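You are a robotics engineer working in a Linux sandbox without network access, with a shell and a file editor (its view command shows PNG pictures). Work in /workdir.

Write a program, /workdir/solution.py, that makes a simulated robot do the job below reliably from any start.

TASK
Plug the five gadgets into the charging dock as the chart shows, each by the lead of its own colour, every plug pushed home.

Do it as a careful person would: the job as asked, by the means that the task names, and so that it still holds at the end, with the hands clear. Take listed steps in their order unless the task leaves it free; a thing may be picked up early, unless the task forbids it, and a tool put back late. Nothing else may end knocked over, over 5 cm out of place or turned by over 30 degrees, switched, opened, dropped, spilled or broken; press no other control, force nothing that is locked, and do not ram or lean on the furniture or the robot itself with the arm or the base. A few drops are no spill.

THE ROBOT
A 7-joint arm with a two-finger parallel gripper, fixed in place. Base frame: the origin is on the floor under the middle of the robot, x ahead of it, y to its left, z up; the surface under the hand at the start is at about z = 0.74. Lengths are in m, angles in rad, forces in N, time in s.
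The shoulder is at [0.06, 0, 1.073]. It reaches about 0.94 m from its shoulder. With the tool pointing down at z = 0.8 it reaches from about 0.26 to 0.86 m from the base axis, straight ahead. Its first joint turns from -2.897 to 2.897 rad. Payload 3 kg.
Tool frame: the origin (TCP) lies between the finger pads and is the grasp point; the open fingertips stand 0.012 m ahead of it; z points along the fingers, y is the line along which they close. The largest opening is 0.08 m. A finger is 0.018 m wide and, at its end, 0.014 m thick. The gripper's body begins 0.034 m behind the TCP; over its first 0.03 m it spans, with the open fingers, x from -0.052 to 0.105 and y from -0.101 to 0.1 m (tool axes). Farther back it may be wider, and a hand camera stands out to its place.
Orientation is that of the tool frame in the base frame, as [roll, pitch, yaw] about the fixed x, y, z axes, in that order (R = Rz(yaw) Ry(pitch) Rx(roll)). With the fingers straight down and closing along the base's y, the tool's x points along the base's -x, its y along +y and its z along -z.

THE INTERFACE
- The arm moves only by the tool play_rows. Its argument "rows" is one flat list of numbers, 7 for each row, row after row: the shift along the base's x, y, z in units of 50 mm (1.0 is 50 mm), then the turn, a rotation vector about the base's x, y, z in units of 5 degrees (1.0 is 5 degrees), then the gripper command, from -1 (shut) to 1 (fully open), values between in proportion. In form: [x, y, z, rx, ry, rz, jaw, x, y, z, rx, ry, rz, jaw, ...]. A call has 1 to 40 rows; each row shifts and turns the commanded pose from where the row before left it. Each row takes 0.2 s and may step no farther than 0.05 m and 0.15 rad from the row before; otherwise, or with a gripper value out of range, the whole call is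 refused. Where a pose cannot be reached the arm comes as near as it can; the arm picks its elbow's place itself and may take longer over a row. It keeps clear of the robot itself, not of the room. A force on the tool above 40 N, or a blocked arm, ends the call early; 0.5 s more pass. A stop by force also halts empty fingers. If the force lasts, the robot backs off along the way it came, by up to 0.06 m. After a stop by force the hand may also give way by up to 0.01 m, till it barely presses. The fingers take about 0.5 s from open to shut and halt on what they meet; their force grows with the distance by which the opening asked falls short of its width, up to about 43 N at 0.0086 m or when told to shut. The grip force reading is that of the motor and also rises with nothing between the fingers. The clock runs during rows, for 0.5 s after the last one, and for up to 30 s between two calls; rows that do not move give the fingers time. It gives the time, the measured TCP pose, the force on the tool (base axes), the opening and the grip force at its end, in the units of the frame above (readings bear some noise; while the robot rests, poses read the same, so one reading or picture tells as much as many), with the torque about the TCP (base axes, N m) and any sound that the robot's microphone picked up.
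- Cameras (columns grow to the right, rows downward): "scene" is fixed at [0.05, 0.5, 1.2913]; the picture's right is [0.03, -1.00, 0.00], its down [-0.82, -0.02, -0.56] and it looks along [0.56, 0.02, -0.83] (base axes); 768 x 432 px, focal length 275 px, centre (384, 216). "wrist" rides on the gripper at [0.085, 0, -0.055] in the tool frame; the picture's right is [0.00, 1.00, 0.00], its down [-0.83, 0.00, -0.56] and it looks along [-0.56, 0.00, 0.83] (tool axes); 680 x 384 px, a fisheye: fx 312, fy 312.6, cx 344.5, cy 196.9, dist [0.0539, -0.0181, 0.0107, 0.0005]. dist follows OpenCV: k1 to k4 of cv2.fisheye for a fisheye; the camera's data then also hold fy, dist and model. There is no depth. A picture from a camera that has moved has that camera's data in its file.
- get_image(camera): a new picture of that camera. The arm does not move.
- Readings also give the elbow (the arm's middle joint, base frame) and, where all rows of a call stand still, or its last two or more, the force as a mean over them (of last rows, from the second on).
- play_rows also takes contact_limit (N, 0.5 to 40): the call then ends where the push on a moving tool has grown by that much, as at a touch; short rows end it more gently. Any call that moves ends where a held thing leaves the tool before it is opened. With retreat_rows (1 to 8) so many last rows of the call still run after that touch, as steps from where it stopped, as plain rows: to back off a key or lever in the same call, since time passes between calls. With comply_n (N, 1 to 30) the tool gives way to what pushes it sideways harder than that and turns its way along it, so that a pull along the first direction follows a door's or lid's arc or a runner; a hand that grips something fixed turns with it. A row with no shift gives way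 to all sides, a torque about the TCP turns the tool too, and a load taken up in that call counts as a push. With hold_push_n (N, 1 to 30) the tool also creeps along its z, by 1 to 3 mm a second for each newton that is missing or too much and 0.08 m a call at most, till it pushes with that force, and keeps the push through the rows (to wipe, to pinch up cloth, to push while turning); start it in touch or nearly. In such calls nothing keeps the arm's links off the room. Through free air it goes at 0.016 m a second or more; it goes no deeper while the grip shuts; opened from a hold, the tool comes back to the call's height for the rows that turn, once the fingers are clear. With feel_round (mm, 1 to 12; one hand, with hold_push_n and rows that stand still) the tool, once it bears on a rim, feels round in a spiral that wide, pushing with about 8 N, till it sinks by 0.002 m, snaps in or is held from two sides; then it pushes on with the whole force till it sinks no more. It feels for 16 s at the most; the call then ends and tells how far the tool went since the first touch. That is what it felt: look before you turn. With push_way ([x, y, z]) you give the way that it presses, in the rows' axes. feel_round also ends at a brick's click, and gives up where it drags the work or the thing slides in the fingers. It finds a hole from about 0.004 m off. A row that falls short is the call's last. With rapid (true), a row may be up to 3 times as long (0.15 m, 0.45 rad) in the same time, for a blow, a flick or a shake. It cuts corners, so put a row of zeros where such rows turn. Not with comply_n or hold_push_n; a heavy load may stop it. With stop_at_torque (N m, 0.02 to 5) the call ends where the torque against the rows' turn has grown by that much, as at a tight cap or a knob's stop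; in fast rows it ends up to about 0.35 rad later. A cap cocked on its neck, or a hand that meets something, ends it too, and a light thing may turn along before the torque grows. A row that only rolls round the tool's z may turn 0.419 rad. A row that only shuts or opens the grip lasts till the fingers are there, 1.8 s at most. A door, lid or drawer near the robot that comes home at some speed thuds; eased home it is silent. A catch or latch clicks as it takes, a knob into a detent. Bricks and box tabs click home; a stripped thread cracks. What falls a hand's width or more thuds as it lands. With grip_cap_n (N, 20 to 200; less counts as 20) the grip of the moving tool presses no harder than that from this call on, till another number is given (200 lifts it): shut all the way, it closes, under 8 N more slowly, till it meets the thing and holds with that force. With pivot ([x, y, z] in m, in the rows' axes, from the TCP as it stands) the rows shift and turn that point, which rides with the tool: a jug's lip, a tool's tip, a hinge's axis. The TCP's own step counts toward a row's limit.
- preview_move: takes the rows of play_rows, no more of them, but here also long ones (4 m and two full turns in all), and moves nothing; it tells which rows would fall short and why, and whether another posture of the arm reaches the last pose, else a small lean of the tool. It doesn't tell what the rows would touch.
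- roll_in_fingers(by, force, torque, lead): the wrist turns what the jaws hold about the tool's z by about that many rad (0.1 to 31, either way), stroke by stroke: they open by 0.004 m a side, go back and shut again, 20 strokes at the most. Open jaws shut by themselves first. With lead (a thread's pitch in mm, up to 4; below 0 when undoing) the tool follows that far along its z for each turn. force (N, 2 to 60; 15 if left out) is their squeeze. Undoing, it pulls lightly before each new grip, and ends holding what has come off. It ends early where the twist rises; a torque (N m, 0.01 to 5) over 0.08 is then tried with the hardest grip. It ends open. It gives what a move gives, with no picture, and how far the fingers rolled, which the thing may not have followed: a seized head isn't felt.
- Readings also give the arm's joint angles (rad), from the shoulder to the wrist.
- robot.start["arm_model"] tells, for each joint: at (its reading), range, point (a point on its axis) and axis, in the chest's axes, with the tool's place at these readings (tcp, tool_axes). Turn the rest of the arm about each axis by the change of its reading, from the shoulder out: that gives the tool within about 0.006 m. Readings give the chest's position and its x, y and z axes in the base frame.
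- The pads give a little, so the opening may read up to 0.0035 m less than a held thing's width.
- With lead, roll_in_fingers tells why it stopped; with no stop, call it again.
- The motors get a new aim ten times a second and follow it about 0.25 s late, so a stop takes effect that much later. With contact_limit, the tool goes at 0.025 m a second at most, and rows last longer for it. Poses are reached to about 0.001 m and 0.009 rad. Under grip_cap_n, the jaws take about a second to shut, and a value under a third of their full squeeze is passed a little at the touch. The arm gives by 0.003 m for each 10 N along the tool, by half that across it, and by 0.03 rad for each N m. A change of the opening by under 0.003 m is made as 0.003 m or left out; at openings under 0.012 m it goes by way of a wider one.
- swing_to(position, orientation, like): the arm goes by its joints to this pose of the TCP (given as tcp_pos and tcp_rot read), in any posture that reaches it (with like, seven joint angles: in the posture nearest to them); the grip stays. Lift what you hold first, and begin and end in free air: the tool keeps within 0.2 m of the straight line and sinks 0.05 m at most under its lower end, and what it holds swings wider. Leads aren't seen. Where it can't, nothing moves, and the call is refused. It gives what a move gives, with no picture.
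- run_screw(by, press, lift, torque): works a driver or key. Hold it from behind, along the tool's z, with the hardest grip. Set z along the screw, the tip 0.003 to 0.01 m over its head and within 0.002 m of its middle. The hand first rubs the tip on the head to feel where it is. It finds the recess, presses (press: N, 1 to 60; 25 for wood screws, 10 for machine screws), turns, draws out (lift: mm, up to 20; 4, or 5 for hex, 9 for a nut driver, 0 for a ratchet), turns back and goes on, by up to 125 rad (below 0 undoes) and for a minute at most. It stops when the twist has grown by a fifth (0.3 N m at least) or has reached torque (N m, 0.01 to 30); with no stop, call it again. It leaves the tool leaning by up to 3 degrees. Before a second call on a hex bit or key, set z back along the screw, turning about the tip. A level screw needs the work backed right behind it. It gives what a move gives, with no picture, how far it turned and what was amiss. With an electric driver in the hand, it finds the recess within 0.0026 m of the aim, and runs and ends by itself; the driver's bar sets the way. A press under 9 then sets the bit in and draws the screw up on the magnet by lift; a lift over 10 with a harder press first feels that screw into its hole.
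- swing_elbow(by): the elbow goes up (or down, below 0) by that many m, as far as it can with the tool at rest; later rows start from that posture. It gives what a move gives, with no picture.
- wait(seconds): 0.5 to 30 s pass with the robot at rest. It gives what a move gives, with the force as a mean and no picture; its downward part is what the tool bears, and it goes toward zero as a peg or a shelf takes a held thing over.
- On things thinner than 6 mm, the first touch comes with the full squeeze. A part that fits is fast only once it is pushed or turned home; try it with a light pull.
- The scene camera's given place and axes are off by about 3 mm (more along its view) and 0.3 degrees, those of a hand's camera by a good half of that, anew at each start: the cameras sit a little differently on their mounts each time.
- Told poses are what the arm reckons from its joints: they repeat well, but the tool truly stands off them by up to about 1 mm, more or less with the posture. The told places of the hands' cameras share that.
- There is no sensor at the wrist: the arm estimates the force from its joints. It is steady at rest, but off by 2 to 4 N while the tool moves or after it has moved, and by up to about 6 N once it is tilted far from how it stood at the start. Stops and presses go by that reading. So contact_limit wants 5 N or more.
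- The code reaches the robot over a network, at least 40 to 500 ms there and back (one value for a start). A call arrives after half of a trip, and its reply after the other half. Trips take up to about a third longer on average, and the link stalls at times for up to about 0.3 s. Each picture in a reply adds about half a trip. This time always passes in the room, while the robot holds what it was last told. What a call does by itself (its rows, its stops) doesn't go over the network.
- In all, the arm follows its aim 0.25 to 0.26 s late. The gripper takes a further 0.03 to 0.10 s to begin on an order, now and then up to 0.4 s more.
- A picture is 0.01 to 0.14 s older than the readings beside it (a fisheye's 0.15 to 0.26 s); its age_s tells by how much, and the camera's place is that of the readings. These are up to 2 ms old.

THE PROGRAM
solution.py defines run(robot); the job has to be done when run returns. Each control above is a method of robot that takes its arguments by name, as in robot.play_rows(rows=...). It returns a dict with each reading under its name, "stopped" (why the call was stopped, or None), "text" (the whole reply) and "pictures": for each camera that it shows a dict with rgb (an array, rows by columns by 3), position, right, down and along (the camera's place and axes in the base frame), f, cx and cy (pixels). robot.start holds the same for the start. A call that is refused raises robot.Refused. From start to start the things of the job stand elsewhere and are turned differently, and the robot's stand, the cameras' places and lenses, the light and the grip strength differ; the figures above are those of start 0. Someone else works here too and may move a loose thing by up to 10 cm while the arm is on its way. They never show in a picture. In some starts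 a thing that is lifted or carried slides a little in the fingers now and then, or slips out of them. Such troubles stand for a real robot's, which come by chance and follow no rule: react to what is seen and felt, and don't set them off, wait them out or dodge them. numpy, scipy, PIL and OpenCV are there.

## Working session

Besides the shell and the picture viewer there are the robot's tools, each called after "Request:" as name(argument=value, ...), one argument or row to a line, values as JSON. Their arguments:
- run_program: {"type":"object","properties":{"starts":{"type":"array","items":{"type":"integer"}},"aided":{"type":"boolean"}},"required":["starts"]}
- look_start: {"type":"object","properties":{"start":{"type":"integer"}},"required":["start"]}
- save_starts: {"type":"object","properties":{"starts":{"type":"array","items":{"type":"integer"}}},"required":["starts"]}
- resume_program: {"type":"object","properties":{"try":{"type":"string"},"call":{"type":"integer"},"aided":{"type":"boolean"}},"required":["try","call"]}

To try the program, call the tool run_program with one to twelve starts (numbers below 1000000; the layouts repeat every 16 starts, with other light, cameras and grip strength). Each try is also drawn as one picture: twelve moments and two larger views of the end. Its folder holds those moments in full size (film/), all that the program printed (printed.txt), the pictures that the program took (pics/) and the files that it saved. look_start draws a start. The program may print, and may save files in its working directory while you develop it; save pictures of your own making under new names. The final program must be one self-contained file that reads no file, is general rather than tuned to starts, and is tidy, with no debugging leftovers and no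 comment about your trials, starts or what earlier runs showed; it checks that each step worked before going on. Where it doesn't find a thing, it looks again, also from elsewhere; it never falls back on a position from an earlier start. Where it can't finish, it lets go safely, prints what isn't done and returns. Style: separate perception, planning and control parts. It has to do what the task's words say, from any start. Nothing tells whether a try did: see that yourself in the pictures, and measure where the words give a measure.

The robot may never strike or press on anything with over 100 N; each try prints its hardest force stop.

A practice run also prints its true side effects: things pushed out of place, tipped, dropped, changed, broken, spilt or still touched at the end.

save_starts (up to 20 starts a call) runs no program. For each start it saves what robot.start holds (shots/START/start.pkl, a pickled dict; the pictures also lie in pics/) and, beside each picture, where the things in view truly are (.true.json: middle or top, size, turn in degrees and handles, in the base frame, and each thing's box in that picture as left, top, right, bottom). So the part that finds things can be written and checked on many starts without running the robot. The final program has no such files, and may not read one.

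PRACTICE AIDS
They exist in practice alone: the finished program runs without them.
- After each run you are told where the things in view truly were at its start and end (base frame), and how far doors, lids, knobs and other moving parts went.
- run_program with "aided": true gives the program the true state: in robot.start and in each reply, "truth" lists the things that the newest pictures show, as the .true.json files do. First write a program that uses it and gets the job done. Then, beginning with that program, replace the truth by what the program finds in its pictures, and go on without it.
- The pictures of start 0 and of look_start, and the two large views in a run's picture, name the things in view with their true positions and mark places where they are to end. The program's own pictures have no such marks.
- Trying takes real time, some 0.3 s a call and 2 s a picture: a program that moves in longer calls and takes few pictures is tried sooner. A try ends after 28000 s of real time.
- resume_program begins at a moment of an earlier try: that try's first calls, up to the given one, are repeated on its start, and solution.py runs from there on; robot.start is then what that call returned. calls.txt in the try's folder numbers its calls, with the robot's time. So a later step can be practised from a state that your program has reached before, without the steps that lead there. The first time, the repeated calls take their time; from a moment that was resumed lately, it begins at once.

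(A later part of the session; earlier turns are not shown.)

```bash
cd /workdir; cat src/u_job.py
```

```text
# ======================================================================================================
# The job
# ======================================================================================================

# Places of the wrist camera (along, back, height in the dock's frame) with the hand's heading and lean.
SURVEY_VIEWS = ((-0.15, -0.03, 0.27, -65, 0), (-0.03, -0.03, 0.24, 0, 0), (0.17, 0, 0.29, 85, 0), (0, -0.07, 0.26, 0, -28))
SPARE_SURVEY_VIEWS = ((0.1, -0.05, 0.25, 10, -10), (-0.08, -0.1, 0.26, -10, -25), (0.04, -0.12, 0.3, 0, -30), (-0.1, 0, 0.3, -30, 0))
TABLE_VIEWS = ((0.15, -0.135, 0.33, 0, 15), (-0.15, -0.135, 0.33, 0, 15))
SPARE_TABLE_VIEWS = ((-0.28, -0.04, 0.33, -40, 20), (0, -0.05, 0.33, 0, 20), (0.28, -0.04, 0.33, 40, 20))
CHECK_VIEWS = ((-0.1, -0.17, 0.17, 0, -25), (0, -0.17, 0.19, 0, -22), (0.1, -0.17, 0.17, 0, -25))
LOOKOUTS = ((0.4, 0.4, 1.08), (0.5, 0.0, 1.08), (0.4, -0.35, 1.08))         # TCP places from which to look for the dock
TRIES = 16                      # setbacks after which a lead is given up
PATIENCE = 6                    # setbacks after which a lead that is half done no longer comes first
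STALLS = 3                      # setbacks with its small plug after which a lead is pulled out and laid anew


class Job:
    """Finds out where things are, then puts in one plug after the other."""

    def __init__(self, robot):
        self.robot, self.arm = robot, Arm(robot)
        self.bench = self.chart = None
        self.failures, self.stalls, self.proud = collections.Counter(), collections.Counter(), []

    def do(self):
        try:
            self.survey()
            self.plug_in_all()
        except (Setback, self.robot.Refused) as setback:
            print("Stopped:", setback)
        self.stand_clear()
        self.report()

    # -- looking --------------------------------------------------------------------------------------

    def look_from(self, site, along, back, height, heading, lean):
        arm = self.arm
        goal = viewpoint(site.at(along, back, height), site.heading(heading), lean)
        arm.move(raised(arm.aim, max(0.0, site.table + 0.24 - arm.aim[0][2])))
        arm.set_jaws(0.08)
        arm.move(raised(goal, max(0.0, site.table + 0.24 - goal[0][2])), goal)
        return arm.look()

    def sightings(self):
        """Pictures in which to seek the dock: those of the start, and then new ones from elsewhere."""
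        arm = self.arm
        yield [View(picture) for picture in self.robot.start["pictures"].values()]
        for place in np.array(LOOKOUTS):
            arm.move(raised(arm.aim, max(0.0, place[2] - arm.aim[0][2])), (place, tool_axes(-place)))
            yield [arm.look(), View(self.robot.get_image(camera="scene")["pictures"]["scene"])]

    def go_to_the_dock(self):
        """Ends over the dock: its rough site and a view of it."""
        arm = self.arm
        for views in self.sightings():
            site, score = max((find_dock(view, (0.45, 0.2), 0.5) for view in views), key=lambda found: found[1])
            position, axes = viewpoint(site.at(0, -0.11, 0.29), site.heading(0), 0)
            if score < DOCK_MATCH or not arm.kinematics.reaches((position, axes)):
                continue
            arm.move(raised(arm.aim, max(0.0, position[2] + 0.04 - arm.position[2])))
            arm.move((np.array([position[0], position[1], arm.aim[0][2]]), axes))
            arm.straighten()
            view = self.look_from(site, 0, -0.11, 0.29, 0, 0)
            site, score = find_dock(view, site.origin, 0.1)
            note("dock", site.origin, score)
            if score > DOCK_MATCH:
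                return site, view
        raise Setback("the dock was not found")

    def survey(self):
        """Finds the dock, the gadgets' sockets and what the chart says."""
        site, view = self.go_to_the_dock()
        views = [view] + [self.look_from(site, *place) for place in SURVEY_VIEWS[:-1]]
        for place in SURVEY_VIEWS[-1:] + SPARE_SURVEY_VIEWS:
            views.append(self.look_from(site, *place))
            site, self.arm.lens, agreeing = calibrate(views, site)
            sockets = {colour: find_socket(views, site, colour) for colour in COLOURS}
            self.bench = Bench(site, {colour: socket for colour, socket in sockets.items() if socket})
            self.chart = next(filter(None, (read_chart(view, self.bench) for view in views[4:])), None)
            note("survey", agreeing, self.chart, {c: s and np.round(site.local(s.place) * 1000, 1).tolist() for c, s in sockets.items()})
            if agreeing >= 12 and self.chart and all(sockets.values()):
                return
        if agreeing < 6 or not self.chart:
            raise Setback("the dock's slots or the chart could not be made out")

    def look_over(self, places):
        """Views from these places, beginning at the nearer end."""
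        site = self.bench.site
        places = min(places, places[::-1], key=lambda way: np.linalg.norm(site.at(*way[0][:3]) - self.arm.position))
        views = [self.look_from(site, *places[0])]
        self.arm.straighten()
        return views + [self.look_from(site, *place) for place in places[1:]]

    # -- choosing -------------------------------------------------------------------------------------

    def ends(self, colour):
        """The two sockets that the lead of this colour has to join."""
        return Socket(self.bench.site.slot(self.chart[colour]), WIDE), self.bench.sockets[colour]

    def open_ends(self, colour):
        return [socket for socket in self.ends(colour) if not self.bench.is_taken(socket)]

    def leads_to_do(self):
        """The leads still worth trying; low gadgets come first, so that the hand has room at them."""
        colours = sorted(self.bench.sockets, key=lambda colour: self.bench.sockets[colour].place[2])
        return [colour for colour in colours if self.open_ends(colour) and self.failures[colour] < TRIES]

    def next_plug(self, views):
        """The colour and the pose of the plug to take next, or None.

        A lead that is half done comes first; its plug is None if it is not seen or keeps failing. Then comes one that lies on
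        top, in the open."""
        room, kinematics, options = Room(self.bench, clutter(views, self.bench)), self.arm.kinematics, []
        for rank, colour in enumerate(self.leads_to_do()):
            ends, failures = self.open_ends(colour), self.failures[colour]
            found = find_plugs(views, self.bench, colour, [end.shape for end in ends], failures)
            plug = found.get(ends[0].shape)
            stalled = ends[0].shape != WIDE and (plug is None or self.stalls[colour] >= STALLS)
            if len(ends) == 1 and failures < PATIENCE:
                return colour, None if stalled else plug
            if stalled:
                options.append((2 + 0.4 * failures, colour, None))
            elif plug:
                cramped = Grasp.of(plug, TAKE_LEAN).trouble(room, kinematics, 3) is None
                cost = 1.5 * crossings_over(views, self.bench, colour, plug) + cramped + 0.4 * failures + 0.01 * rank
                options.append((cost, colour, plug))
        return min(options, key=lambda option: option[0])[1:] if options else None

    # -- doing ----------------------------------------------------------------------------------------

    def plug_in_next(self):
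        views = self.look_over(TABLE_VIEWS)
        choice = self.next_plug(views)
        if choice is None or choice[1] is None:
            views += self.look_over(SPARE_TABLE_VIEWS)
            choice = self.next_plug(views)
        if choice is None:
            self.failures.update(self.leads_to_do() * 3)
            return
        colour, plug = choice
        note("next", colour, plug)
        wide, small = self.ends(colour)
        socket = small if plug and plug.shape != WIDE else wide
        try:
            try:
                self.put_in(views, colour, socket, plug)
            except OutOfReach:
                self.put_in(views, colour, wide, None)
        except Setback as setback:
            self.failures[colour] += 1
            self.stalls[colour] += self.bench.is_taken(wide)
            if isinstance(setback, Missed) and not self.bench.is_taken(small):
                self.find_gadget_again(colour)

    def handling(self, views, colour, socket):
        other = next(end for end in self.ends(colour) if end.shape != socket.shape)
        anchor = other.place if self.bench.is_taken(other) else None
        return Handling(self.arm, self.bench, views, colour, socket, anchor, self.failures[colour])

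    def put_in(self, views, colour, socket, plug):
        """Puts in this plug; without one, the lead is laid out anew."""
        if plug is None:
            if self.bench.is_taken(self.bench.sockets[colour]):
                raise Setback("the wide plug is not found or cannot be taken")
            self.failures[colour] += 1
            self.stalls[colour] = 0
        self.handling(views, colour, socket).plug_in(plug)
        self.bench.seated.append(socket)

    def find_gadget_again(self, colour):
        socket = find_socket(self.look_over(SURVEY_VIEWS), self.bench.site, colour)
        note("again", colour, socket and socket.place - self.bench.sockets[colour].place)
        if socket:
            self.bench.sockets[colour] = replace(self.bench.sockets[colour], place=socket.place)

    def check_seats(self):
        """Looks at the plugs that were put in, presses on those that stand proud, and tells whether all were home."""
        views, all_home = self.look_over(CHECK_VIEWS), True
        self.proud = []
        for colour in self.bench.sockets:
            for socket in filter(self.bench.is_taken, self.ends(colour)):
                seat = seat_of(views, self.bench.site, colour, socket)
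                all_home &= seat == "home"
                if seat == "gone":
                    self.bench.forget(socket)
                elif seat == "proud":
                    self.proud.append((colour, socket))
        return all_home, views

    def plug_in_all(self):
        for last_round in (False, False, True):
            while self.leads_to_do():
                self.plug_in_next()
            all_home, views = self.check_seats()
            if all_home or last_round:
                return
            for colour, socket in self.proud:
                with contextlib.suppress(Setback):
                    self.handling(views, colour, socket).press_again()

    def stand_clear(self):
        arm = self.arm
        arm.move(raised(arm.aim, max(0.0, TABLE_Z + 0.27 - arm.aim[0][2])))

    def report(self):
        for colour in COLOURS:
            if not self.chart or colour not in self.bench.sockets:
                print(f"Not done: the {colour} lead, as its sockets were not found.")
                continue
            for end in self.open_ends(colour):
                print(f"Not done: the {'wide' if end.shape == WIDE else 'small'} {colour} plug is not in its socket.")
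        for colour, end in self.proud:
            print(f"Not done: the {'wide' if end.shape == WIDE else 'small'} {colour} plug does not look pushed home.")


def run(robot):
    Job(robot).do()
```

```bash
cd /workdir; cat src/t_skills.py
```

```text
# How far a plug may sit from where it is thought to, between the pads: across, along (m) and turned (rad).
JUST_FELT = np.array([0.0007, 0.0005, 0.04])
SINCE_MOVED = np.array([0.0015, 0.003, 0.15])
JUST_TURNED = np.array([0.002, 0.0025, 0.17])
PRESSED_PITCH = 0.12            # how far a plug's tip rises when it is pressed on the table by its rear end
LEAST_PINCH = 28e-6             # the least area of a plug's side that the pads have to bear on
SHALLOW = 0.0025                # a tip that goes no deeper has not got past the mouth of its hole
PAD_GIVE = 5e-5                 # how far a plug moves along the pads for each newton on its tip


class Handling:
    """Takes one plug from the table into its socket."""

    def __init__(self, arm, bench, views, colour, socket, anchor, failures):
        self.arm, self.kinematics, self.bench, self.views = arm, arm.kinematics, bench, views
        self.room, self.table = Room(bench.without(socket), clutter(views, bench)), bench.site.table
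        self.colour, self.socket, self.anchor, self.failures = colour, socket, anchor, failures
        self.grip = None                                    # the held plug, in the tool's frame
        self.layings, self.free_end = 0, None               # how often its lead was let down, and where along the table

    def plug_in(self, plug):
        """Puts in a plug that lies on the table or, without one, pulls out the seated one and lays its lead anew."""
        try:
            if plug:
                self.take(plug)
                self.stand_up()
            else:
                self.pull_out()
            self.lay_out_lead()
            self.insert()
        except Setback as setback:
            note("SETBACK", setback)
            self.give_up()
            raise

    def give_up(self):
        """Lays down in the open whatever is held, and leaves the hand open and raised."""
        arm = self.arm
        arm.aim = arm.pose
        if self.grip is not None and arm.opening > 0.002:
            arm.shift(0.015 * UP, step=0.005, grip_cap_n=200)
            pose = plan_put_down(self.room, self.kinematics, self.grip, arm.pose, self.anchor, self.free_end, self.failures)
            route = pose and self.route_to(raised(pose, 0.012))
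            if route and arm.move(*route, contact_limit=12):
                arm.move(pose, step=0.004, contact_limit=6)
        self.let_go(max(0.024, arm.opening + 0.006))

    # -- moving and feeling ---------------------------------------------------------------------------

    def route_to(self, goal):
        """A way for the held plug: low over the table's front, but over the cords near the dock."""
        near_dock = max(self.bench.site.local(self.grip.carried(*pose).tip)[1] for pose in (self.arm.pose, goal)) > -0.01
        height = OVER_THE_CORDS - 0.07 * (self.anchor is None) if near_dock else LOW
        return plan_route(self.room, self.kinematics, self.arm.aim, goal, self.grip.across, height, self.grip)

    def carry(self, *route):
        """Takes the held plug along a way, and gives up if its cord holds it back."""
        if not self.arm.move(*route, contact_limit=12):
            raise Setback("the plug was held up on its way")
        if self.arm.opening < 0.003:
            raise Setback("the plug slipped out of the fingers")

    def carry_to(self, goal):
        route = self.route_to(goal)
        if route is None:
            raise Setback("there is no free way for the plug")
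        self.carry(*route)

    def touch(self, depth):
        """Comes down till the plug touches; slowly if it leans, or the touch would turn it in the fingers."""
        leaning = self.grip.carried(*self.arm.pose).pitch > np.radians(-70)
        if self.arm.shift(-depth * UP, step=0.0012 if leaning else 0.003, contact_limit=5):
            raise Missed("nothing was touched")

    def sits_square(self):
        """Tells from the opening whether the pads bear on two faces of the plug, and takes note which."""
        ways = [replace(self.grip, on_edge=way) for way in ways_to_lie(self.grip.shape)]
        self.grip = min(ways, key=lambda way: abs(way.across - self.arm.held_width))
        return abs(self.grip.across - self.arm.held_width) < (0.0012 if self.grip.shape == SMALL_ROUND else 0.0009)

    def check_grip(self):
        if not self.sits_square():
            raise Setback("the plug is not square between the fingers")

    def see_shoulder(self, view, reach=0.011):
        shoulder = Shoulder(view, self.arm.pose, self.colour, self.grip, reach)
        if shoulder.ray is None:
            raise Setback("the plug is not seen in the fingers")
        return shoulder

    def let_go(self, opening):
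        """Takes the load off the fingers, opens them and draws them straight up."""
        arm = self.arm
        arm.move(arm.pose)
        arm.jaws(opening)
        self.grip = None
        arm.shift(0.035 * UP, step=0.007)

    # -- taking ---------------------------------------------------------------------------------------

    def take(self, plug):
        """Ends with the plug held squarely by its rear end, at an angle from which it can be stood on its tip."""
        arm = self.arm
        plug = self.look_closely(plug, self.choose_grasp(plug))
        if plug.on_edge and not self.fits_on_edge(plug.shape):
            self.topple(plug)
            raise Setback("the plug had to be tipped onto a face first")
        grasp = self.choose_grasp(plug)
        self.come_down(grasp)
        arm.jaws(0)
        if arm.opening < 0.004 and plug.hold[2] > self.table + plug.height:
            arm.jaws(grasp.opening)
            grasp = self.choose_grasp(lying(plug.shape, plug.centre, plug.axis, self.table))
            self.come_down(grasp)
            arm.jaws(0)
        self.take_note_of(grasp.plug)
        if not 0 < hold_angle(self.grip) < 100:
            raise Setback("the plug has to be laid elsewhere first")
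        if hold_angle(self.grip) < STEEPEST_HOLD and arm.position[2] < grasp.pose[0][2] + 0.002 and self.is_held_well():
            return
        grasp = plan_flattening(self.room, self.kinematics, self.grip, arm.pose, self.anchor)
        if grasp is None:
            raise Setback("there is no room to lay the plug flat")
        self.carry_to(raised(grasp.pose, 0.012))
        self.take_anew(grasp)

    def fits_on_edge(self, shape):
        """Tells whether the hand has room at the socket with a plug that it holds by its broad faces."""
        return shape != WIDE and self.failures % 4 != 2 \
            and plan_insertion(self.room, self.kinematics, replace(rear_grip(shape, 14), on_edge=True), self.socket) is not None

    def topple(self, plug):
        """Tips a plug that lies on edge onto a face."""
        stroke = plan_toppling(self.room, self.kinematics, plug, self.failures)
        if stroke is None:
            raise Setback("the hand has no room beside the plug")
        note("topple")
        self.go_over(raised(stroke[0], HOVER), 0.0)
        if self.arm.move(stroke[0], step=0.005, contact_limit=7):
            self.arm.move(stroke[1], step=0.004, contact_limit=10)
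        self.arm.shift(0.03 * UP, step=0.007)

    def take_anew(self, grasp):
        """Presses the held plug on the table with the hand at its full lean and, till it is held well, shuts on it again.

        One that its cord holds on a corner is taken by its upper half and pressed down: that rolls it onto a face."""
        arm, pressing = self.arm, True
        for tries in range(4):
            if pressing:
                self.press_down(grasp)
            self.take_note_of(lying(self.grip.shape, grasp.plug.centre, grasp.plug.axis, self.table, self.grip.on_edge,
                                    PRESSED_PITCH * pressing))
            if self.is_held_well():
                return
            plug, pressing = self.grip.carried(*arm.pose), not self.sits_square()
            grasp = Grasp.of(lying(plug.shape, plug.centre, plug.axis, self.table, plug.on_edge), TAKE_LEAN, shift=0.0015 * tries)
            if self.room.clearance(grasp.pose, grasp.opening) < 0.002:
                break
            arm.jaws(plug.shape.diagonal + 0.003)
            arm.move(raised(grasp.pose, PRESS_LIFT * pressing), step=0.004)
            arm.jaws(0)
        raise Setback("the plug is not held squarely by its rear end")

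    def press_down(self, grasp):
        """Presses the plug on the table with a light grip, so that it turns and slides till the fingers are down too."""
        self.arm.rest(2, grip_cap_n=20)
        self.arm.move(raised(grasp.pose, -0.005), step=0.002)
        note("pressed", self.arm.position[2] - grasp.pose[0][2], self.arm.force, self.arm.opening)
        self.arm.move(grasp.pose, step=0.002, grip_cap_n=200)

    def take_note_of(self, plug):
        """Works out how this plug sits now that the fingers have shut on it and brought it into line."""
        arm = self.arm
        if arm.opening < 0.003:
            raise Setback("the fingers missed the plug")
        middle = plug.centre - ((plug.centre - arm.position) @ arm.axes[:, 1]) * arm.axes[:, 1]
        heading = arm.axes[:, 0] * np.sign(level(arm.axes[:, 0]) @ plug.axis)
        self.grip = lying(plug.shape, middle, heading, plug.bottom, plug.on_edge, plug.pitch).seen_from(*arm.pose)
        self.sits_square()
        self.grip.centre += (self.grip.height - plug.height) / 2 * arm.axes[2]
        note("shut", self.grip, tool_lean(arm.axes), arm.opening, arm.squeeze)

    def is_held_well(self):
        """Looks where along the fingers the plug sits, and tells whether it is held squarely by its rear end."""
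        arm, view = self.arm, self.arm.look()
        self.grip = slid(self.grip, along=-self.see_shoulder(view, 0.032).miss(self.grip))
        self.grip = centred(view, arm.pose, self.colour, self.grip)
        middle, area = pinch(self.grip)
        behind = (self.grip.centre - middle) @ self.grip.axis
        note("along", behind, int(area * 1e6), self.grip)
        return self.sits_square() and area > LEAST_PINCH and behind > (0.0045 if self.grip.shape == WIDE else 0.002)

    def choose_grasp(self, plug):
        grasp = plan_grasp(self.room, self.kinematics, plug, self.failures)
        if grasp is None and self.anchor is None:
            self.tow(plug)
            raise Setback("the plug had to be drawn out into the open first")
        if grasp is None:
            raise OutOfReach("the hand has no room round the plug")
        return grasp

    def go_over(self, pose, opening):
        arm = self.arm
        arm.set_jaws(opening)
        near = np.linalg.norm(pose[0] - arm.aim[0]) + 0.1 * np.linalg.norm(turn_between(arm.aim[1], pose[1])) < 0.04
        route = plan_route(self.room, self.kinematics, arm.aim, pose, opening, 0.0 if near else OVER_THE_CORDS)
        if route is None or not (arm.move(*route[:-1]) and arm.move(pose, step=0.015)):
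            raise Setback("the hand did not get over the plug")

    def look_closely(self, plug, grasp):
        """Brings the hand over the plug and looks at it and at what lies round it."""
        over = raised(grasp.pose, HOVER)
        first = plan_second_look(self.room, self.kinematics, plug, over)
        self.go_over(first or over, 0.05)
        views = [self.arm.look()]
        if first:
            self.arm.move(over)
            views.append(self.arm.look())
        plug = refit_lying(views, self.bench, self.colour, plug)
        note("over", plug, tool_lean(self.arm.axes), grasp.opening)
        if plug.misfit > worst_misfit(self.failures):
            raise Setback("the plug is no longer where it was")
        steepest = min(views, key=lambda view: unit(plug.centre - view.place)[2])
        self.room.renew(plug.centre, 0.05, clutter([steepest], self.bench))
        return plug

    def come_down(self, grasp):
        """Lowers the open fingers to the table. What keeps them well above it is swept aside."""
        arm = self.arm
        self.go_over(raised(grasp.pose, HOVER), grasp.opening)
        arm.move(raised(grasp.pose, 0.025), step=0.008)
        for limit in (7, 12):
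            arm.move(grasp.pose, step=0.005, contact_limit=limit)
            note("down", arm.position[2] - grasp.pose[0][2], tool_lean(arm.axes), grasp.opening)
            if arm.position[2] < grasp.pose[0][2] + 0.0012:
                return
        if arm.position[2] > grasp.pose[0][2] + 0.0045:
            if self.room.clearance(arm.pose, grasp.opening + 0.025) > 0.002:
                arm.jaws(grasp.opening + 0.025)
            raise Setback("the fingers did not get down to the table")

    def tow(self, plug):
        """Gets a plug out of a corner by its cord."""
        arm, cord = self.arm, follow_cord(self.views, self.bench, self.colour, plug)
        tow = plan_tow(self.room, self.kinematics, plug, cord, self.failures)
        if tow is None:
            raise Setback("the hand has no room round the plug or its cord")
        grasp, goal = tow
        note("tow", self.bench.site.local(grasp.pose[0]) * 1000, self.bench.site.local(goal[0]) * 1000, len(cord))
        self.come_down(grasp)
        arm.jaws(0)
        note("cord", arm.opening)
        route = plan_route(self.room, self.kinematics, arm.aim, goal, 0.004, 0.04)
        if route and arm.opening > 0.001:
            arm.move(*route, contact_limit=8)

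    def take_seated(self, above):
        """Shuts the fingers on the plug that stands in the socket, so much above its home."""
        arm = self.arm
        regrip = plan_regrip(self.room, self.kinematics, self.socket)
        if regrip is None:
            raise Setback("the hand has no room at the socket")
        grip, home = regrip
        self.go_over(raised(home, HOVER), 0.022)
        if not arm.move(raised(home, above), step=0.005, contact_limit=8):
            raise Setback("the fingers did not get round the seated plug")
        arm.jaws(0)
        note("regrip", arm.opening)
        return grip

    def pull_out(self):
        """Pulls the seated wide plug out of the dock."""
        self.grip = self.take_seated(0.0)
        self.bench.forget(self.socket)
        self.arm.shift(0.025 * UP, step=0.003)
        note("pulled", self.arm.force, self.arm.opening)
        self.check_grip()

    def press_again(self):
        """Pushes on a plug that stands proud of its socket."""
        try:
            self.take_seated(0.004)
            self.arm.shift(-0.016 * UP, step=0.002, contact_limit=28)
        finally:
            self.let_go(0.022)

    # -- turning it in the fingers --------------------------------------------------------------------

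    def stand_up(self):
        """Turns the plug in the fingers till the hand can put it upright into its socket."""
        for turns in range(4):
            wanted = best_hold_angle(self.room, self.kinematics, self.grip, self.socket, turns > 0)
            if wanted is None:
                raise Setback("the hand has no room at the socket")
            turn_by = wanted - hold_angle(self.grip)
            if turn_by == 0:
                return
            self.turn_on_its_tip(turn_by)
            self.measure_grip()
        raise Setback("the plug would not turn in the fingers")

    def turn_on_its_tip(self, turn_by):
        """Presses the plug's tip on something flat and, with a light grip, moves the hand on over it."""
        arm, spot = self.arm, plan_prop(self.room, self.kinematics, self.grip, self.arm.aim, self.anchor, turn_by)
        if spot is None:
            raise Setback("there is no room to turn the plug, as it is held")
        place, heading, tilt = spot
        self.go_to_stand(place, heading, tilt)
        free = arm.force[2]
        self.touch(0.024)
        note("prop", self.bench.site.local(place) * 1000, int(tilt), int(turn_by), "touch", -self.depth_in(place))
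        arm.rest(3, grip_cap_n=20)
        tip = self.grip.carried(*arm.aim).tip
        for begun, turned in itertools.pairwise(prop_stroke(turn_by)):
            force = prop_force(np.sign(turn_by) * (tilt + begun))
            for _ in range(3):
                if (missing := force - (arm.force[2] - free)) > 2:
                    arm.shift(-missing / 3000 * UP, step=0.002)
                    tip = tip - missing / 3000 * UP
            arm.move(prop_pose(self.grip, tip, heading, tilt, turned), step=0.002)
            note("stroked", force, arm.force - free * UP)
        arm.shift(0.022 * UP, step=0.008, grip_cap_n=200)
        self.grip = pivoted(self.grip, turn_by)
        self.check_grip()

    def go_to_stand(self, place, heading, tilt):
        """Brings the held plug's tip just over this place."""
        over = raised(upright_pose(self.grip, place, heading, tilt), 0.012)
        if np.linalg.norm(over[0] - self.arm.position) > 0.05:
            self.carry_to(over)
        self.arm.move(over)

    def measure_grip(self):
        """Finds out how the plug sits now: by two touches on the table, with the hand leaning either way, and by a look."""
        arm, touches = self.arm, []
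        spot = plan_feeling(self.room, self.kinematics, self.grip, arm.aim, self.anchor)
        if spot is None:
            raise Setback("there is no room to feel how the plug sits")
        for tilt in FEEL_ANGLES:
            self.go_to_stand(*spot, tilt)
            self.touch(0.024)
            touches.append(arm.pose)
            arm.shift(0.01 * UP)
        view = arm.look()
        shoulder = self.see_shoulder(view)
        tip_end = TipEnd(view, arm.pose, slid(self.grip, along=-shoulder.miss(self.grip)))

        def errors(grip):
            first, second = (grip.carried(*pose).bottom for pose in touches)
            metal = np.arcsinh((tip_end.miss(grip) - shoulder.miss(grip)) / 0.00017)
            return shoulder.miss(grip) / 0.00015, metal, (first - second) / 0.0003, (second - self.table) / 0.0008

        note("expected", self.grip)
        self.grip = centred(view, arm.pose, self.colour, fit_grip(self.grip, JUST_TURNED, errors))
        note("pivoted", self.grip, arm.opening, np.array(errors(self.grip)) + 1e-9)
        if np.linalg.norm(errors(self.grip)) > 4.5:
            raise Setback("it is not clear how the plug sits in the fingers")
        if pinch(self.grip)[1] < LEAST_PINCH or hold_angle(self.grip) < 4:
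            raise Setback("the plug has been turned too far to be pushed")

    # -- putting it in --------------------------------------------------------------------------------

    def lay_out_lead(self):
        """Lifts a loose lead clear of the others and lets it down again with its small plug in the open."""
        arm, heading = self.arm, self.bench.site.heading(0)
        side = LAYING_SIDES[(self.failures + self.layings) % len(LAYING_SIDES)]
        way = self.anchor is None and plan_laying(self.room, self.kinematics, self.grip, self.socket.place, side)
        if not way:
            return
        hanging, landed = way
        self.layings, self.free_end = self.layings + 1, self.bench.site.local(landed[0])[0]
        self.carry(raised(arm.aim, 0.06))
        arm.move((arm.aim[0] + (hanging[0] - arm.aim[0]) * (0.4, 0.4, 1), arm.aim[1]), hanging, step=0.02)
        arm.straighten()
        arm.rest(5)
        note("hanging", self.bench.site.local(hanging[0]) * 1000)
        arm.move(landed, upright_pose(self.grip, self.socket.place + 0.17 * UP, heading), step=0.015)
        note("laid")

    def insert(self):
        """Taps the plug into its socket. Where that fails, its grip is felt for anew and it is tried at another slant."""
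        for tries, slant in enumerate((0, 3, -7)):
            heading = plan_insertion(self.room, self.kinematics, self.grip, self.socket)
            if heading is None:
                raise Setback("the hand has no room at the socket")
            hole, free = self.feel_for_hole(heading, careful=tries > 0)
            if hole is None:
                self.lay_out_lead()
                continue
            self.grip = swung(self.grip, slant)
            snaps = self.arm.snaps
            if self.tap_in(hole, heading, free):
                self.let_go(0.022 if self.socket.shape == WIDE else 0.028)
                note("after")
                if self.arm.snaps == snaps:
                    with contextlib.suppress(Setback):
                        self.press_again()
                return
        raise Missed("the plug did not go into the hole")

    def feel_for_hole(self, heading, careful):
        """Finds the hole's place, None if a cord lies on it, and the force on the free tool; corrects the grip.

        To be careful is to feel with a leaning plug too. That is also done if the plug is seen to have moved in the fingers."""
        arm, site, socket = self.arm, self.bench.site, self.socket
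        self.carry_to(upright_pose(self.grip, socket.place + 0.04 * UP, heading))
        view = arm.look()
        shoulder = self.see_shoulder(view)
        found = find_hole(view, socket.place, site, socket.shape.hole, 0.003 if socket.shape == WIDE else 0.006)
        note("hover", shoulder.miss(self.grip), found and found[1], arm.joints)
        careful |= abs(shoulder.miss(self.grip)) > (0.00035 if socket.shape == WIDE else 0.0008)
        spread = SINCE_MOVED if careful else JUST_FELT
        self.grip = fit_grip(self.grip, spread, lambda grip: shoulder.miss(grip) / 0.00015)
        for side in (1, -1, 0.9):
            place = socket.place + side * self.beside_hole()
            free, touches = self.touch_top(upright_pose(self.grip, place, heading)), [arm.pose]
            note("touch", -self.depth_in(place), arm.force[2] - free)
            if (depth := self.depth_in(place)) > -0.0018:
                break
        else:
            return None, free
        leaning = careful and plan_leaning_touch(self.room, self.kinematics, self.grip,
                                                 socket.place - 0.016 * site.back if socket.shape == WIDE else place, heading)
        if leaning:
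            self.touch_top(leaning)
            note("leaning", tool_lean(arm.axes), -self.depth_in(place))
            if abs(self.depth_in(place) - depth) < 0.004:
                touches.append(arm.pose)
        self.grip, hole = locate_hole(self.grip, spread, shoulder, touches, socket, found and (view, found[0]))
        note("grip", self.grip, "hole", site.local(hole) - site.local(socket.place))
        return hole, free

    def beside_hole(self):
        """The way from the hole to a flat part of the top next to it."""
        site = self.bench.site
        if self.socket.shape == WIDE:
            return 0.008 * site.back
        return -0.0115 * np.sign(site.local(self.socket.place)[0] + 0.01) * site.along

    def touch_top(self, pose):
        """Comes down toward this pose till the plug touches. Gives the upward force on the free tool."""
        arm, over = self.arm, raised(pose, 0.008)
        arm.move(raised(arm.aim, 0.006 * (arm.aim[0][2] < over[0][2] + 0.01)), over, step=0.01)
        free = arm.force[2]
        self.touch(0.016)
        return free

    def depth_in(self, hole):
        return hole[2] - self.grip.carried(*self.arm.pose).bottom

    def tap_in(self, hole, heading, free):
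        """Taps round the hole's likeliest place till the tip goes in, and pushes it home. False if it does not."""
        arm, plane, shape = self.arm, np.array([np.cross(UP, heading), heading]), self.socket.shape
        search = TapSearch((0.0005, 0.0007) if shape == WIDE else (0.0008, 0.0009), (0.0005, 0.001))
        stray, top, snaps = np.zeros(2), 0.0, arm.snaps

        def lower(offset, height):
            """Comes down at this offset from the hole; gives the offset that the tip has in fact."""
            pose = upright_pose(self.grip, hole + (offset - stray) @ plane, heading)
            up = (arm.aim[0] + (pose[0][2] + 0.004 - arm.aim[0][2]) * UP, arm.aim[1])
            arm.move(up, raised(pose, 0.004), step=0.006)
            arm.move(raised(pose, height), step=0.002)
            return plane @ (self.grip.carried(*arm.pose).tip - hole)

        def sunk():
            return self.depth_in(hole) - PAD_GIVE * (arm.force[2] - free)

        stray = lower(np.zeros(2), 0.001)
        for _ in range(7):
            aim = search.next()
            offset = lower(aim, -0.003)
            if sunk() > top + 0.00025:
                arm.shift(-0.003 * UP, step=0.002)
            note("tap", aim, offset, self.depth_in(hole), arm.force[2] - free)
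            if sunk() > top + (0.0003 if shape == SMALL_FLAT else 0.0018):
                top = sunk()
                if self.push_home(hole, free, snaps):
                    return True
                if self.depth_in(hole) > SHALLOW:
                    return self.stays_stuck(hole)
            top = min(top, sunk())
            search.missed(offset)
            stray = stray + 0.6 * (offset - aim)
        arm.shift(0.01 * UP)
        return False

    def push_home(self, hole, free, snaps):
        """Pushes straight down till the plug snaps in; False if it does not.

        Where it sticks, it is rocked about its tip, first the way it gave, and then pushed harder."""
        arm, column, shape = self.arm, self.arm.position, self.grip.shape
        rocks, side, hardest, depth = iter((5, -10, 14, -18, 9)), None, 24, 0.0
        for _ in range(50):
            before, depth, push, snapped = depth, self.depth_in(hole), arm.force[2] - free, arm.snaps > snaps
            note("push", depth, push, snapped, arm.position - column, arm.force)
            if snapped and push > (19 if depth < before + 0.0006 else 29):
                note("home", depth, push, snapped)
                return True
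            if not snapped and (depth > shape.tip + 0.007 or (shape == WIDE and push > 13 and depth < 0.0042)):
                break
            if not snapped and (push > hardest or (push > 17 and depth < SHALLOW)):
                note("JAM", depth, push, (arm.position - column) @ arm.axes[:, :2])
                if (side and depth < SHALLOW) or (angle := next(rocks, None)) is None:
                    break
                side = side or np.copysign(1, (column - arm.position) @ level(arm.axes[:, 0]))
                swing, tip = turn(np.radians(side * angle) * arm.axes[:, 1]), self.grip.carried(*arm.pose).tip
                arm.move((tip + swing @ (arm.position - tip) - 0.004 * UP, swing @ arm.aim[1]), step=0.001)
                column, hardest = arm.position, 29
            else:
                arm.shift(0.5 * (column - arm.position) * (1, 1, 0) - np.clip((33 - push) / 4000, 0.0015, 0.004) * UP, step=0.002)
        return False

    def stays_stuck(self, hole):
        """Draws the plug just out of the hole. If the gadget comes along, it is set back with the plug in it."""
        arm, shape, pushed = self.arm, self.socket.shape, self.arm.aim
        arm.move(raised(arm.pose, min(self.depth_in(hole), shape.tip) + 0.01), step=0.003)
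        if shape == WIDE or find_hole(arm.look(), hole, self.bench.site, shape.hole, 0.004):
            return False
        note("stuck")
        arm.move(pushed, step=0.003, contact_limit=25)
        return True
```

```bash
cd /workdir; cat src/a_head.py src/s_arm.py
```

```text
"""Plug five gadgets into a charging dock, each by the lead of its own colour, as a chart shows.

A plug lies flat but has to go in upright. So each one is picked up with a leaning hand, stood on its
tip on the table and turned in the fingers till it points almost along them, and then tapped into its
socket and pushed home. The wide plug of a lead goes first, then the small one.

Parts: geometry and models of the things, perception, planning, control, and the job itself.
"""
import collections
import contextlib
import functools
import itertools
import time
from dataclasses import dataclass, field, replace

import cv2
import numpy as np
from scipy.ndimage import maximum_filter1d
from scipy.optimize import least_squares
from scipy.spatial.transform import Rotation

# ======================================================================================================
# Geometry and models
# ======================================================================================================

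UP = np.array([0.0, 0.0, 1.0])
TABLE_Z = 0.74                                  # as told for the robot; measured later on

# The dock, from the middle of its third slot: along the row of slots, toward the back, up.
SLOT_PITCH = 0.034
DOCK_HEIGHT = 0.0336
DOCK_TOP = (-0.088, 0.088, -0.034, 0.020)
DIGIT_ROW = -0.021
TABLE_FRONT = -0.22

# Room taken by the fixed things, as a low and a high corner in the dock's frame, from the table up.
DOCK_BOX = np.array([[-0.089, -0.035, 0.0], [0.115, 0.021, 0.034]])
DOCK_PLATE = np.array([[-0.097, -0.043, 0.0], [0.115, 0.056, 0.009]])
RACK_BOX = np.array([[-0.205, 0.052, 0.0], [0.205, 0.106, 0.042]])
CHART_FOOT = np.array([[-0.3, 0.12, 0.0], [0.3, 0.5, 0.09]])
CHART_TOP = np.array([[-0.3, 0.21, 0.0], [0.3, 0.5, 0.27]])

# Shares of red, green and blue in a colour, once the dock's top is made grey.
COLOURS = {"red": (0.60, 0.205, 0.195), "green": (0.235, 0.455, 0.31), "blue": (0.18, 0.295, 0.525),
           "pink": (0.417, 0.264, 0.319), "yellow": (0.477, 0.395, 0.128)}
BRIGHTNESS = {"red": 0.39, "green": 0.45, "blue": 0.4, "pink": 0.9, "yellow": 0.8}
GLOSS = 0.15                                    # the most white that a glint is taken to add
BACKGROUNDS = ((0.43, 0.337, 0.233), (0.333, 0.333, 0.334), (0.475, 0.31, 0.215), (0.30, 0.33, 0.37),
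               (0.39, 0.32, 0.29))


def prism(back, front, width, thickness, radius):
    """Points that span a bar along x whose long edges are rounded."""
    angles = np.radians([0, 45, 90])
    corner = np.column_stack([width / 2 - radius * (1 - np.cos(angles)), thickness / 2 - radius * (1 - np.sin(angles))])
    return np.array([[x, sy * y, sz * z] for x in (back, front) for y, z in corner for sy in (-1, 1) for sz in (-1, 1)])


@dataclass(frozen=True)
class Shape:
    """A kind of plug. Its own axes: x toward the tip, y across its width, z through its thickness."""
    length: float
    width: float
    thickness: float
    tip: float
    tip_width: float
    tip_thickness: float
    rounding: float

    @property
    def hole(self):
        return self.tip_width + 0.001, self.tip_thickness + 0.001

    @property
    def diagonal(self):
        return np.hypot(self.width - 2 * self.rounding, self.thickness - 2 * self.rounding) + 2 * self.rounding

    def parts(self):
        end = self.length / 2
        return (prism(-end, end, self.width, self.thickness, self.rounding),
                prism(-end - BOOT, -end, 0.0056, 0.0056, 0.0028),
                prism(end, end + self.tip, self.tip_width, self.tip_thickness, min(self.rounding, self.tip_thickness / 2)))


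WIDE = Shape(0.0255, 0.016, 0.0086, 0.012, 0.012, 0.0045, 0.0012)
SMALL_FLAT = Shape(0.0235, 0.012, 0.008, 0.007, 0.0083, 0.0026, 0.0012)
SMALL_ROUND = Shape(0.0235, 0.010, 0.010, 0.0103, 0.004, 0.004, 0.005)
CORD = Shape(0.018, 0.0035, 0.0035, 0.0, 0.0035, 0.0035, 0.00175)      # a piece of cord, to be taken like a plug
LEAD_LENGTH = 0.38
BOOT = 0.0085                                   # the sleeve between a plug's body and its cord
HOLD_BEHIND = 0.009                             # how far behind its middle a plug is held


def unit(v):
    v = np.asarray(v, float)
    return v / np.linalg.norm(v)


def level(v):
    """The horizontal direction of v."""
    return unit([v[0], v[1], 0.0])


def turn(rotvec):
    return Rotation.from_rotvec(rotvec).as_matrix()


def turn_between(r_from, r_to):
    return Rotation.from_matrix(r_to @ r_from.T).as_rotvec()


def tool_axes(heading, lean=0.0):
    """Tool axes with x toward heading and the fingers down, swung toward heading by lean (degrees)."""
    h, t = level(heading), np.radians(lean)
    x, z = h * np.cos(t) + UP * np.sin(t), h * np.sin(t) - UP * np.cos(t)
    return np.column_stack([x, np.cross(z, x), z])


def tool_lean(axes):
    return np.degrees(np.arctan2(axes[2, 0], -axes[2, 2]))


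@dataclass
class Site:
    """The dock's frame: origin in its third slot, 'along' from slot 1 to 5, 'back' toward the gadgets."""
    origin: np.ndarray
    yaw: float

    @property
    def along(self):
        return np.array([np.cos(self.yaw), np.sin(self.yaw), 0.0])

    @property
    def back(self):
        return np.cross(UP, self.along)

    @property
    def table(self):
        return self.origin[2] - DOCK_HEIGHT

    def at(self, along, back, height):
        """A point by its place in this frame and its height over the table."""
        return self.origin + along * self.along + back * self.back + (height - DOCK_HEIGHT) * UP

    def local(self, points):
        return (np.asarray(points) - self.at(0, 0, 0)) @ np.column_stack([self.along, self.back, UP])

    def heading(self, degrees):
        """A horizontal direction: 0 is to the front, 90 along the slots, -90 the other way."""
        a = np.radians(degrees)
        return np.sin(a) * self.along - np.cos(a) * self.back

    def slot(self, number):
        return self.at((number - 3) * SLOT_PITCH, 0, DOCK_HEIGHT)


@dataclass
class Socket:
    """The middle of a hole's mouth, and the plug that it takes."""
    place: np.ndarray
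    shape: Shape


@dataclass
class Plug:
    """The middle of a plug's body and its axes: x toward the tip, y across its width or, on edge, its thickness."""
    shape: Shape
    centre: np.ndarray
    axes: np.ndarray
    on_edge: bool = False
    misfit: float = 0.0

    @property
    def axis(self):
        return self.axes[:, 0]

    @property
    def across(self):
        return self.shape.thickness if self.on_edge else self.shape.width

    @property
    def height(self):
        return self.shape.width if self.on_edge else self.shape.thickness

    @property
    def tip(self):
        return self.centre + (self.shape.length / 2 + self.shape.tip) * self.axis

    @property
    def hold(self):
        """The point of its axis by which it is held."""
        return self.centre - HOLD_BEHIND * self.axis

    @property
    def bottom(self):
        """The height of its lowest corner."""
        return np.vstack(self.parts())[:, 2].min()

    @property
    def pitch(self):
        return np.arcsin(self.axis[2])

    def parts(self):
        """The corners of the body, the boot and the metal tip."""
        return [(part[:, [0, 2, 1]] if self.on_edge else part) @ self.axes.T + self.centre for part in self.shape.parts]

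    def carried(self, position, axes):
        """From the tool's frame to the room, with the tool at this pose."""
        return replace(self, centre=position + axes @ self.centre, axes=axes @ self.axes)

    def seen_from(self, position, axes):
        """From the room to the frame of the tool at this pose."""
        return replace(self, centre=(self.centre - position) @ axes, axes=axes.T @ self.axes)


@dataclass
class Bench:
    """What is known of the fixed things: the dock, the gadgets' sockets, and the plugs that are home."""
    site: Site
    sockets: dict = field(default_factory=dict)
    seated: list = field(default_factory=list)

    def is_taken(self, socket):
        return any(np.linalg.norm(socket.place - seated.place) < 0.005 for seated in self.seated)

    def without(self, socket):
        return replace(self, seated=[s for s in self.seated if np.linalg.norm(socket.place - s.place) > 0.005])

    def forget(self, socket):
        self.seated = self.without(socket).seated

    def _box(self, socket, along, back, low, high):
        """A box is a low and a high corner in the dock's frame."""
        return self.site.local(socket.place) + np.array([[-along, -back, low], [along, back, high]])

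    def gadget_boxes(self):
        return [self._box(s, 0.036, 0.017, self.site.table - s.place[2], 0.0) for s in self.sockets.values()]

    def seated_boxes(self):
        bodies = [self._box(s, s.shape.width / 2, s.shape.thickness / 2, 0.0, s.shape.length) for s in self.seated]
        return bodies + [self._box(s, 0.0028, 0.0028, s.shape.length, s.shape.length + BOOT) for s in self.seated]

    def boxes(self):
        return [DOCK_BOX, DOCK_PLATE, RACK_BOX, CHART_FOOT, CHART_TOP] + self.gadget_boxes() + self.seated_boxes()

    def coloured_things(self):
        """The corners of the things that bear the leads' colours but are no loose plugs."""
        return [np.array([self.site.at(*corner) for corner in itertools.product(*(box + [[-0.003], [0.003]]).T)])
                for box in self.gadget_boxes() + self.seated_boxes()]


# ======================================================================================================
# Control
# ======================================================================================================

class Setback(Exception):
    """A step did not work; the job looks again and starts that plug anew."""


class OutOfReach(Setback):
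    """The loose end of a lead lies where the hand cannot take it."""


class Missed(Setback):
    """A socket is not where it was seen."""


class Arm:
    """Moves the tool to poses. Rows count from the commanded pose, so that is kept beside the measured one."""

    def __init__(self, robot):
        self.robot, self.kinematics = robot, Kinematics(robot.start)
        self.lens, self.jaw, self.reading_error, self.snaps = Lens(), 1.0, np.zeros(3), 0
        self._read(robot.start)
        self.aim = self.pose
        camera = View(robot.start["pictures"]["wrist"])
        self.camera = ((camera.told_place - self.position) @ self.axes, camera.told_axes @ self.axes)

    def _read(self, reply):
        self.position = np.array(reply["tcp_pos"], float) - self.reading_error
        self.axes = Rotation.from_euler("xyz", reply["tcp_rot"]).as_matrix()
        self.force = np.array(reply["wrist_force"], float)
        self.opening = float(reply["gripper_width"])
        self.squeeze = float(reply["grasp_force"])
        self.joints = np.array(reply["joint angles"], float)
        self.text = reply.get("text") or ""
        self.stopped = reply.get("stopped")
        self.snaps += "snap" in self.text

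    @property
    def pose(self):
        return self.position, self.axes

    @property
    def held_width(self):
        """The width of what is held, allowing for the give of the pads."""
        return self.opening + 2.55e-5 * self.squeeze

    def follow(self, poses, **options):
        """Goes through these poses, a row for each. False if that was cut short."""
        for first in range(0, len(poses), 40):
            rows = []
            for position, axes in poses[first:first + 40]:
                rows += [*(position - self.aim[0]) / 0.05, *np.degrees(turn_between(self.aim[1], axes)) / 5, self.jaw]
                self.aim = (position, axes)
            self._read(self.robot.play_rows(rows=[float(v) for v in rows], **options))
            if self.stopped or "out of reach" in self.text:
                self.aim = self.pose
                return False
        return True

    def move(self, *poses, step=0.03, **options):
        """Goes to these poses one after the other, on straight ways."""
        path = [self.aim]
        for pose in poses:
            if np.linalg.norm(pose[0] - path[-1][0]) + np.linalg.norm(turn_between(path[-1][1], pose[1])) > 1e-6:
                path += self.kinematics.line(path[-1], pose, step)
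        return self.follow(path[1:], **options)

    def shift(self, by, **options):
        return self.move((self.aim[0] + by, self.aim[1]), **options)

    def rest(self, rows=2, **options):
        return self.follow([self.aim] * rows, **options)

    def set_jaws(self, opening):
        self.jaw = float(np.clip(opening / 0.04 - 1, -1, 1))

    def jaws(self, opening):
        self.set_jaws(opening)
        self.rest(3)

    def straighten(self):
        """Brings a posture that has wandered back to the plain one. The hand has to be in free air."""
        plain = self.kinematics.solve(*self.aim)
        if plain is None or np.abs(plain - self.joints).max() < 0.3:
            return
        orientation = Rotation.from_matrix(self.aim[1]).as_euler("xyz")
        try:
            self._read(self.robot.swing_to(position=self.aim[0].tolist(), orientation=orientation.tolist(), like=plain.tolist()))
        except self.robot.Refused:
            return
        self.aim = self.pose

    def look(self):
        """Takes a picture at rest. The camera's told pose is steadier than the tool's, so it corrects that."""
        self.rest(1)
        view = View(self.robot.get_image(camera="wrist")["pictures"]["wrist"], self.lens)
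        self.axes = view.told_axes.T @ self.camera[1]
        position = view.told_place - self.axes @ self.camera[0]
        self.reading_error, self.position = self.reading_error + self.position - position, position
        return view
```

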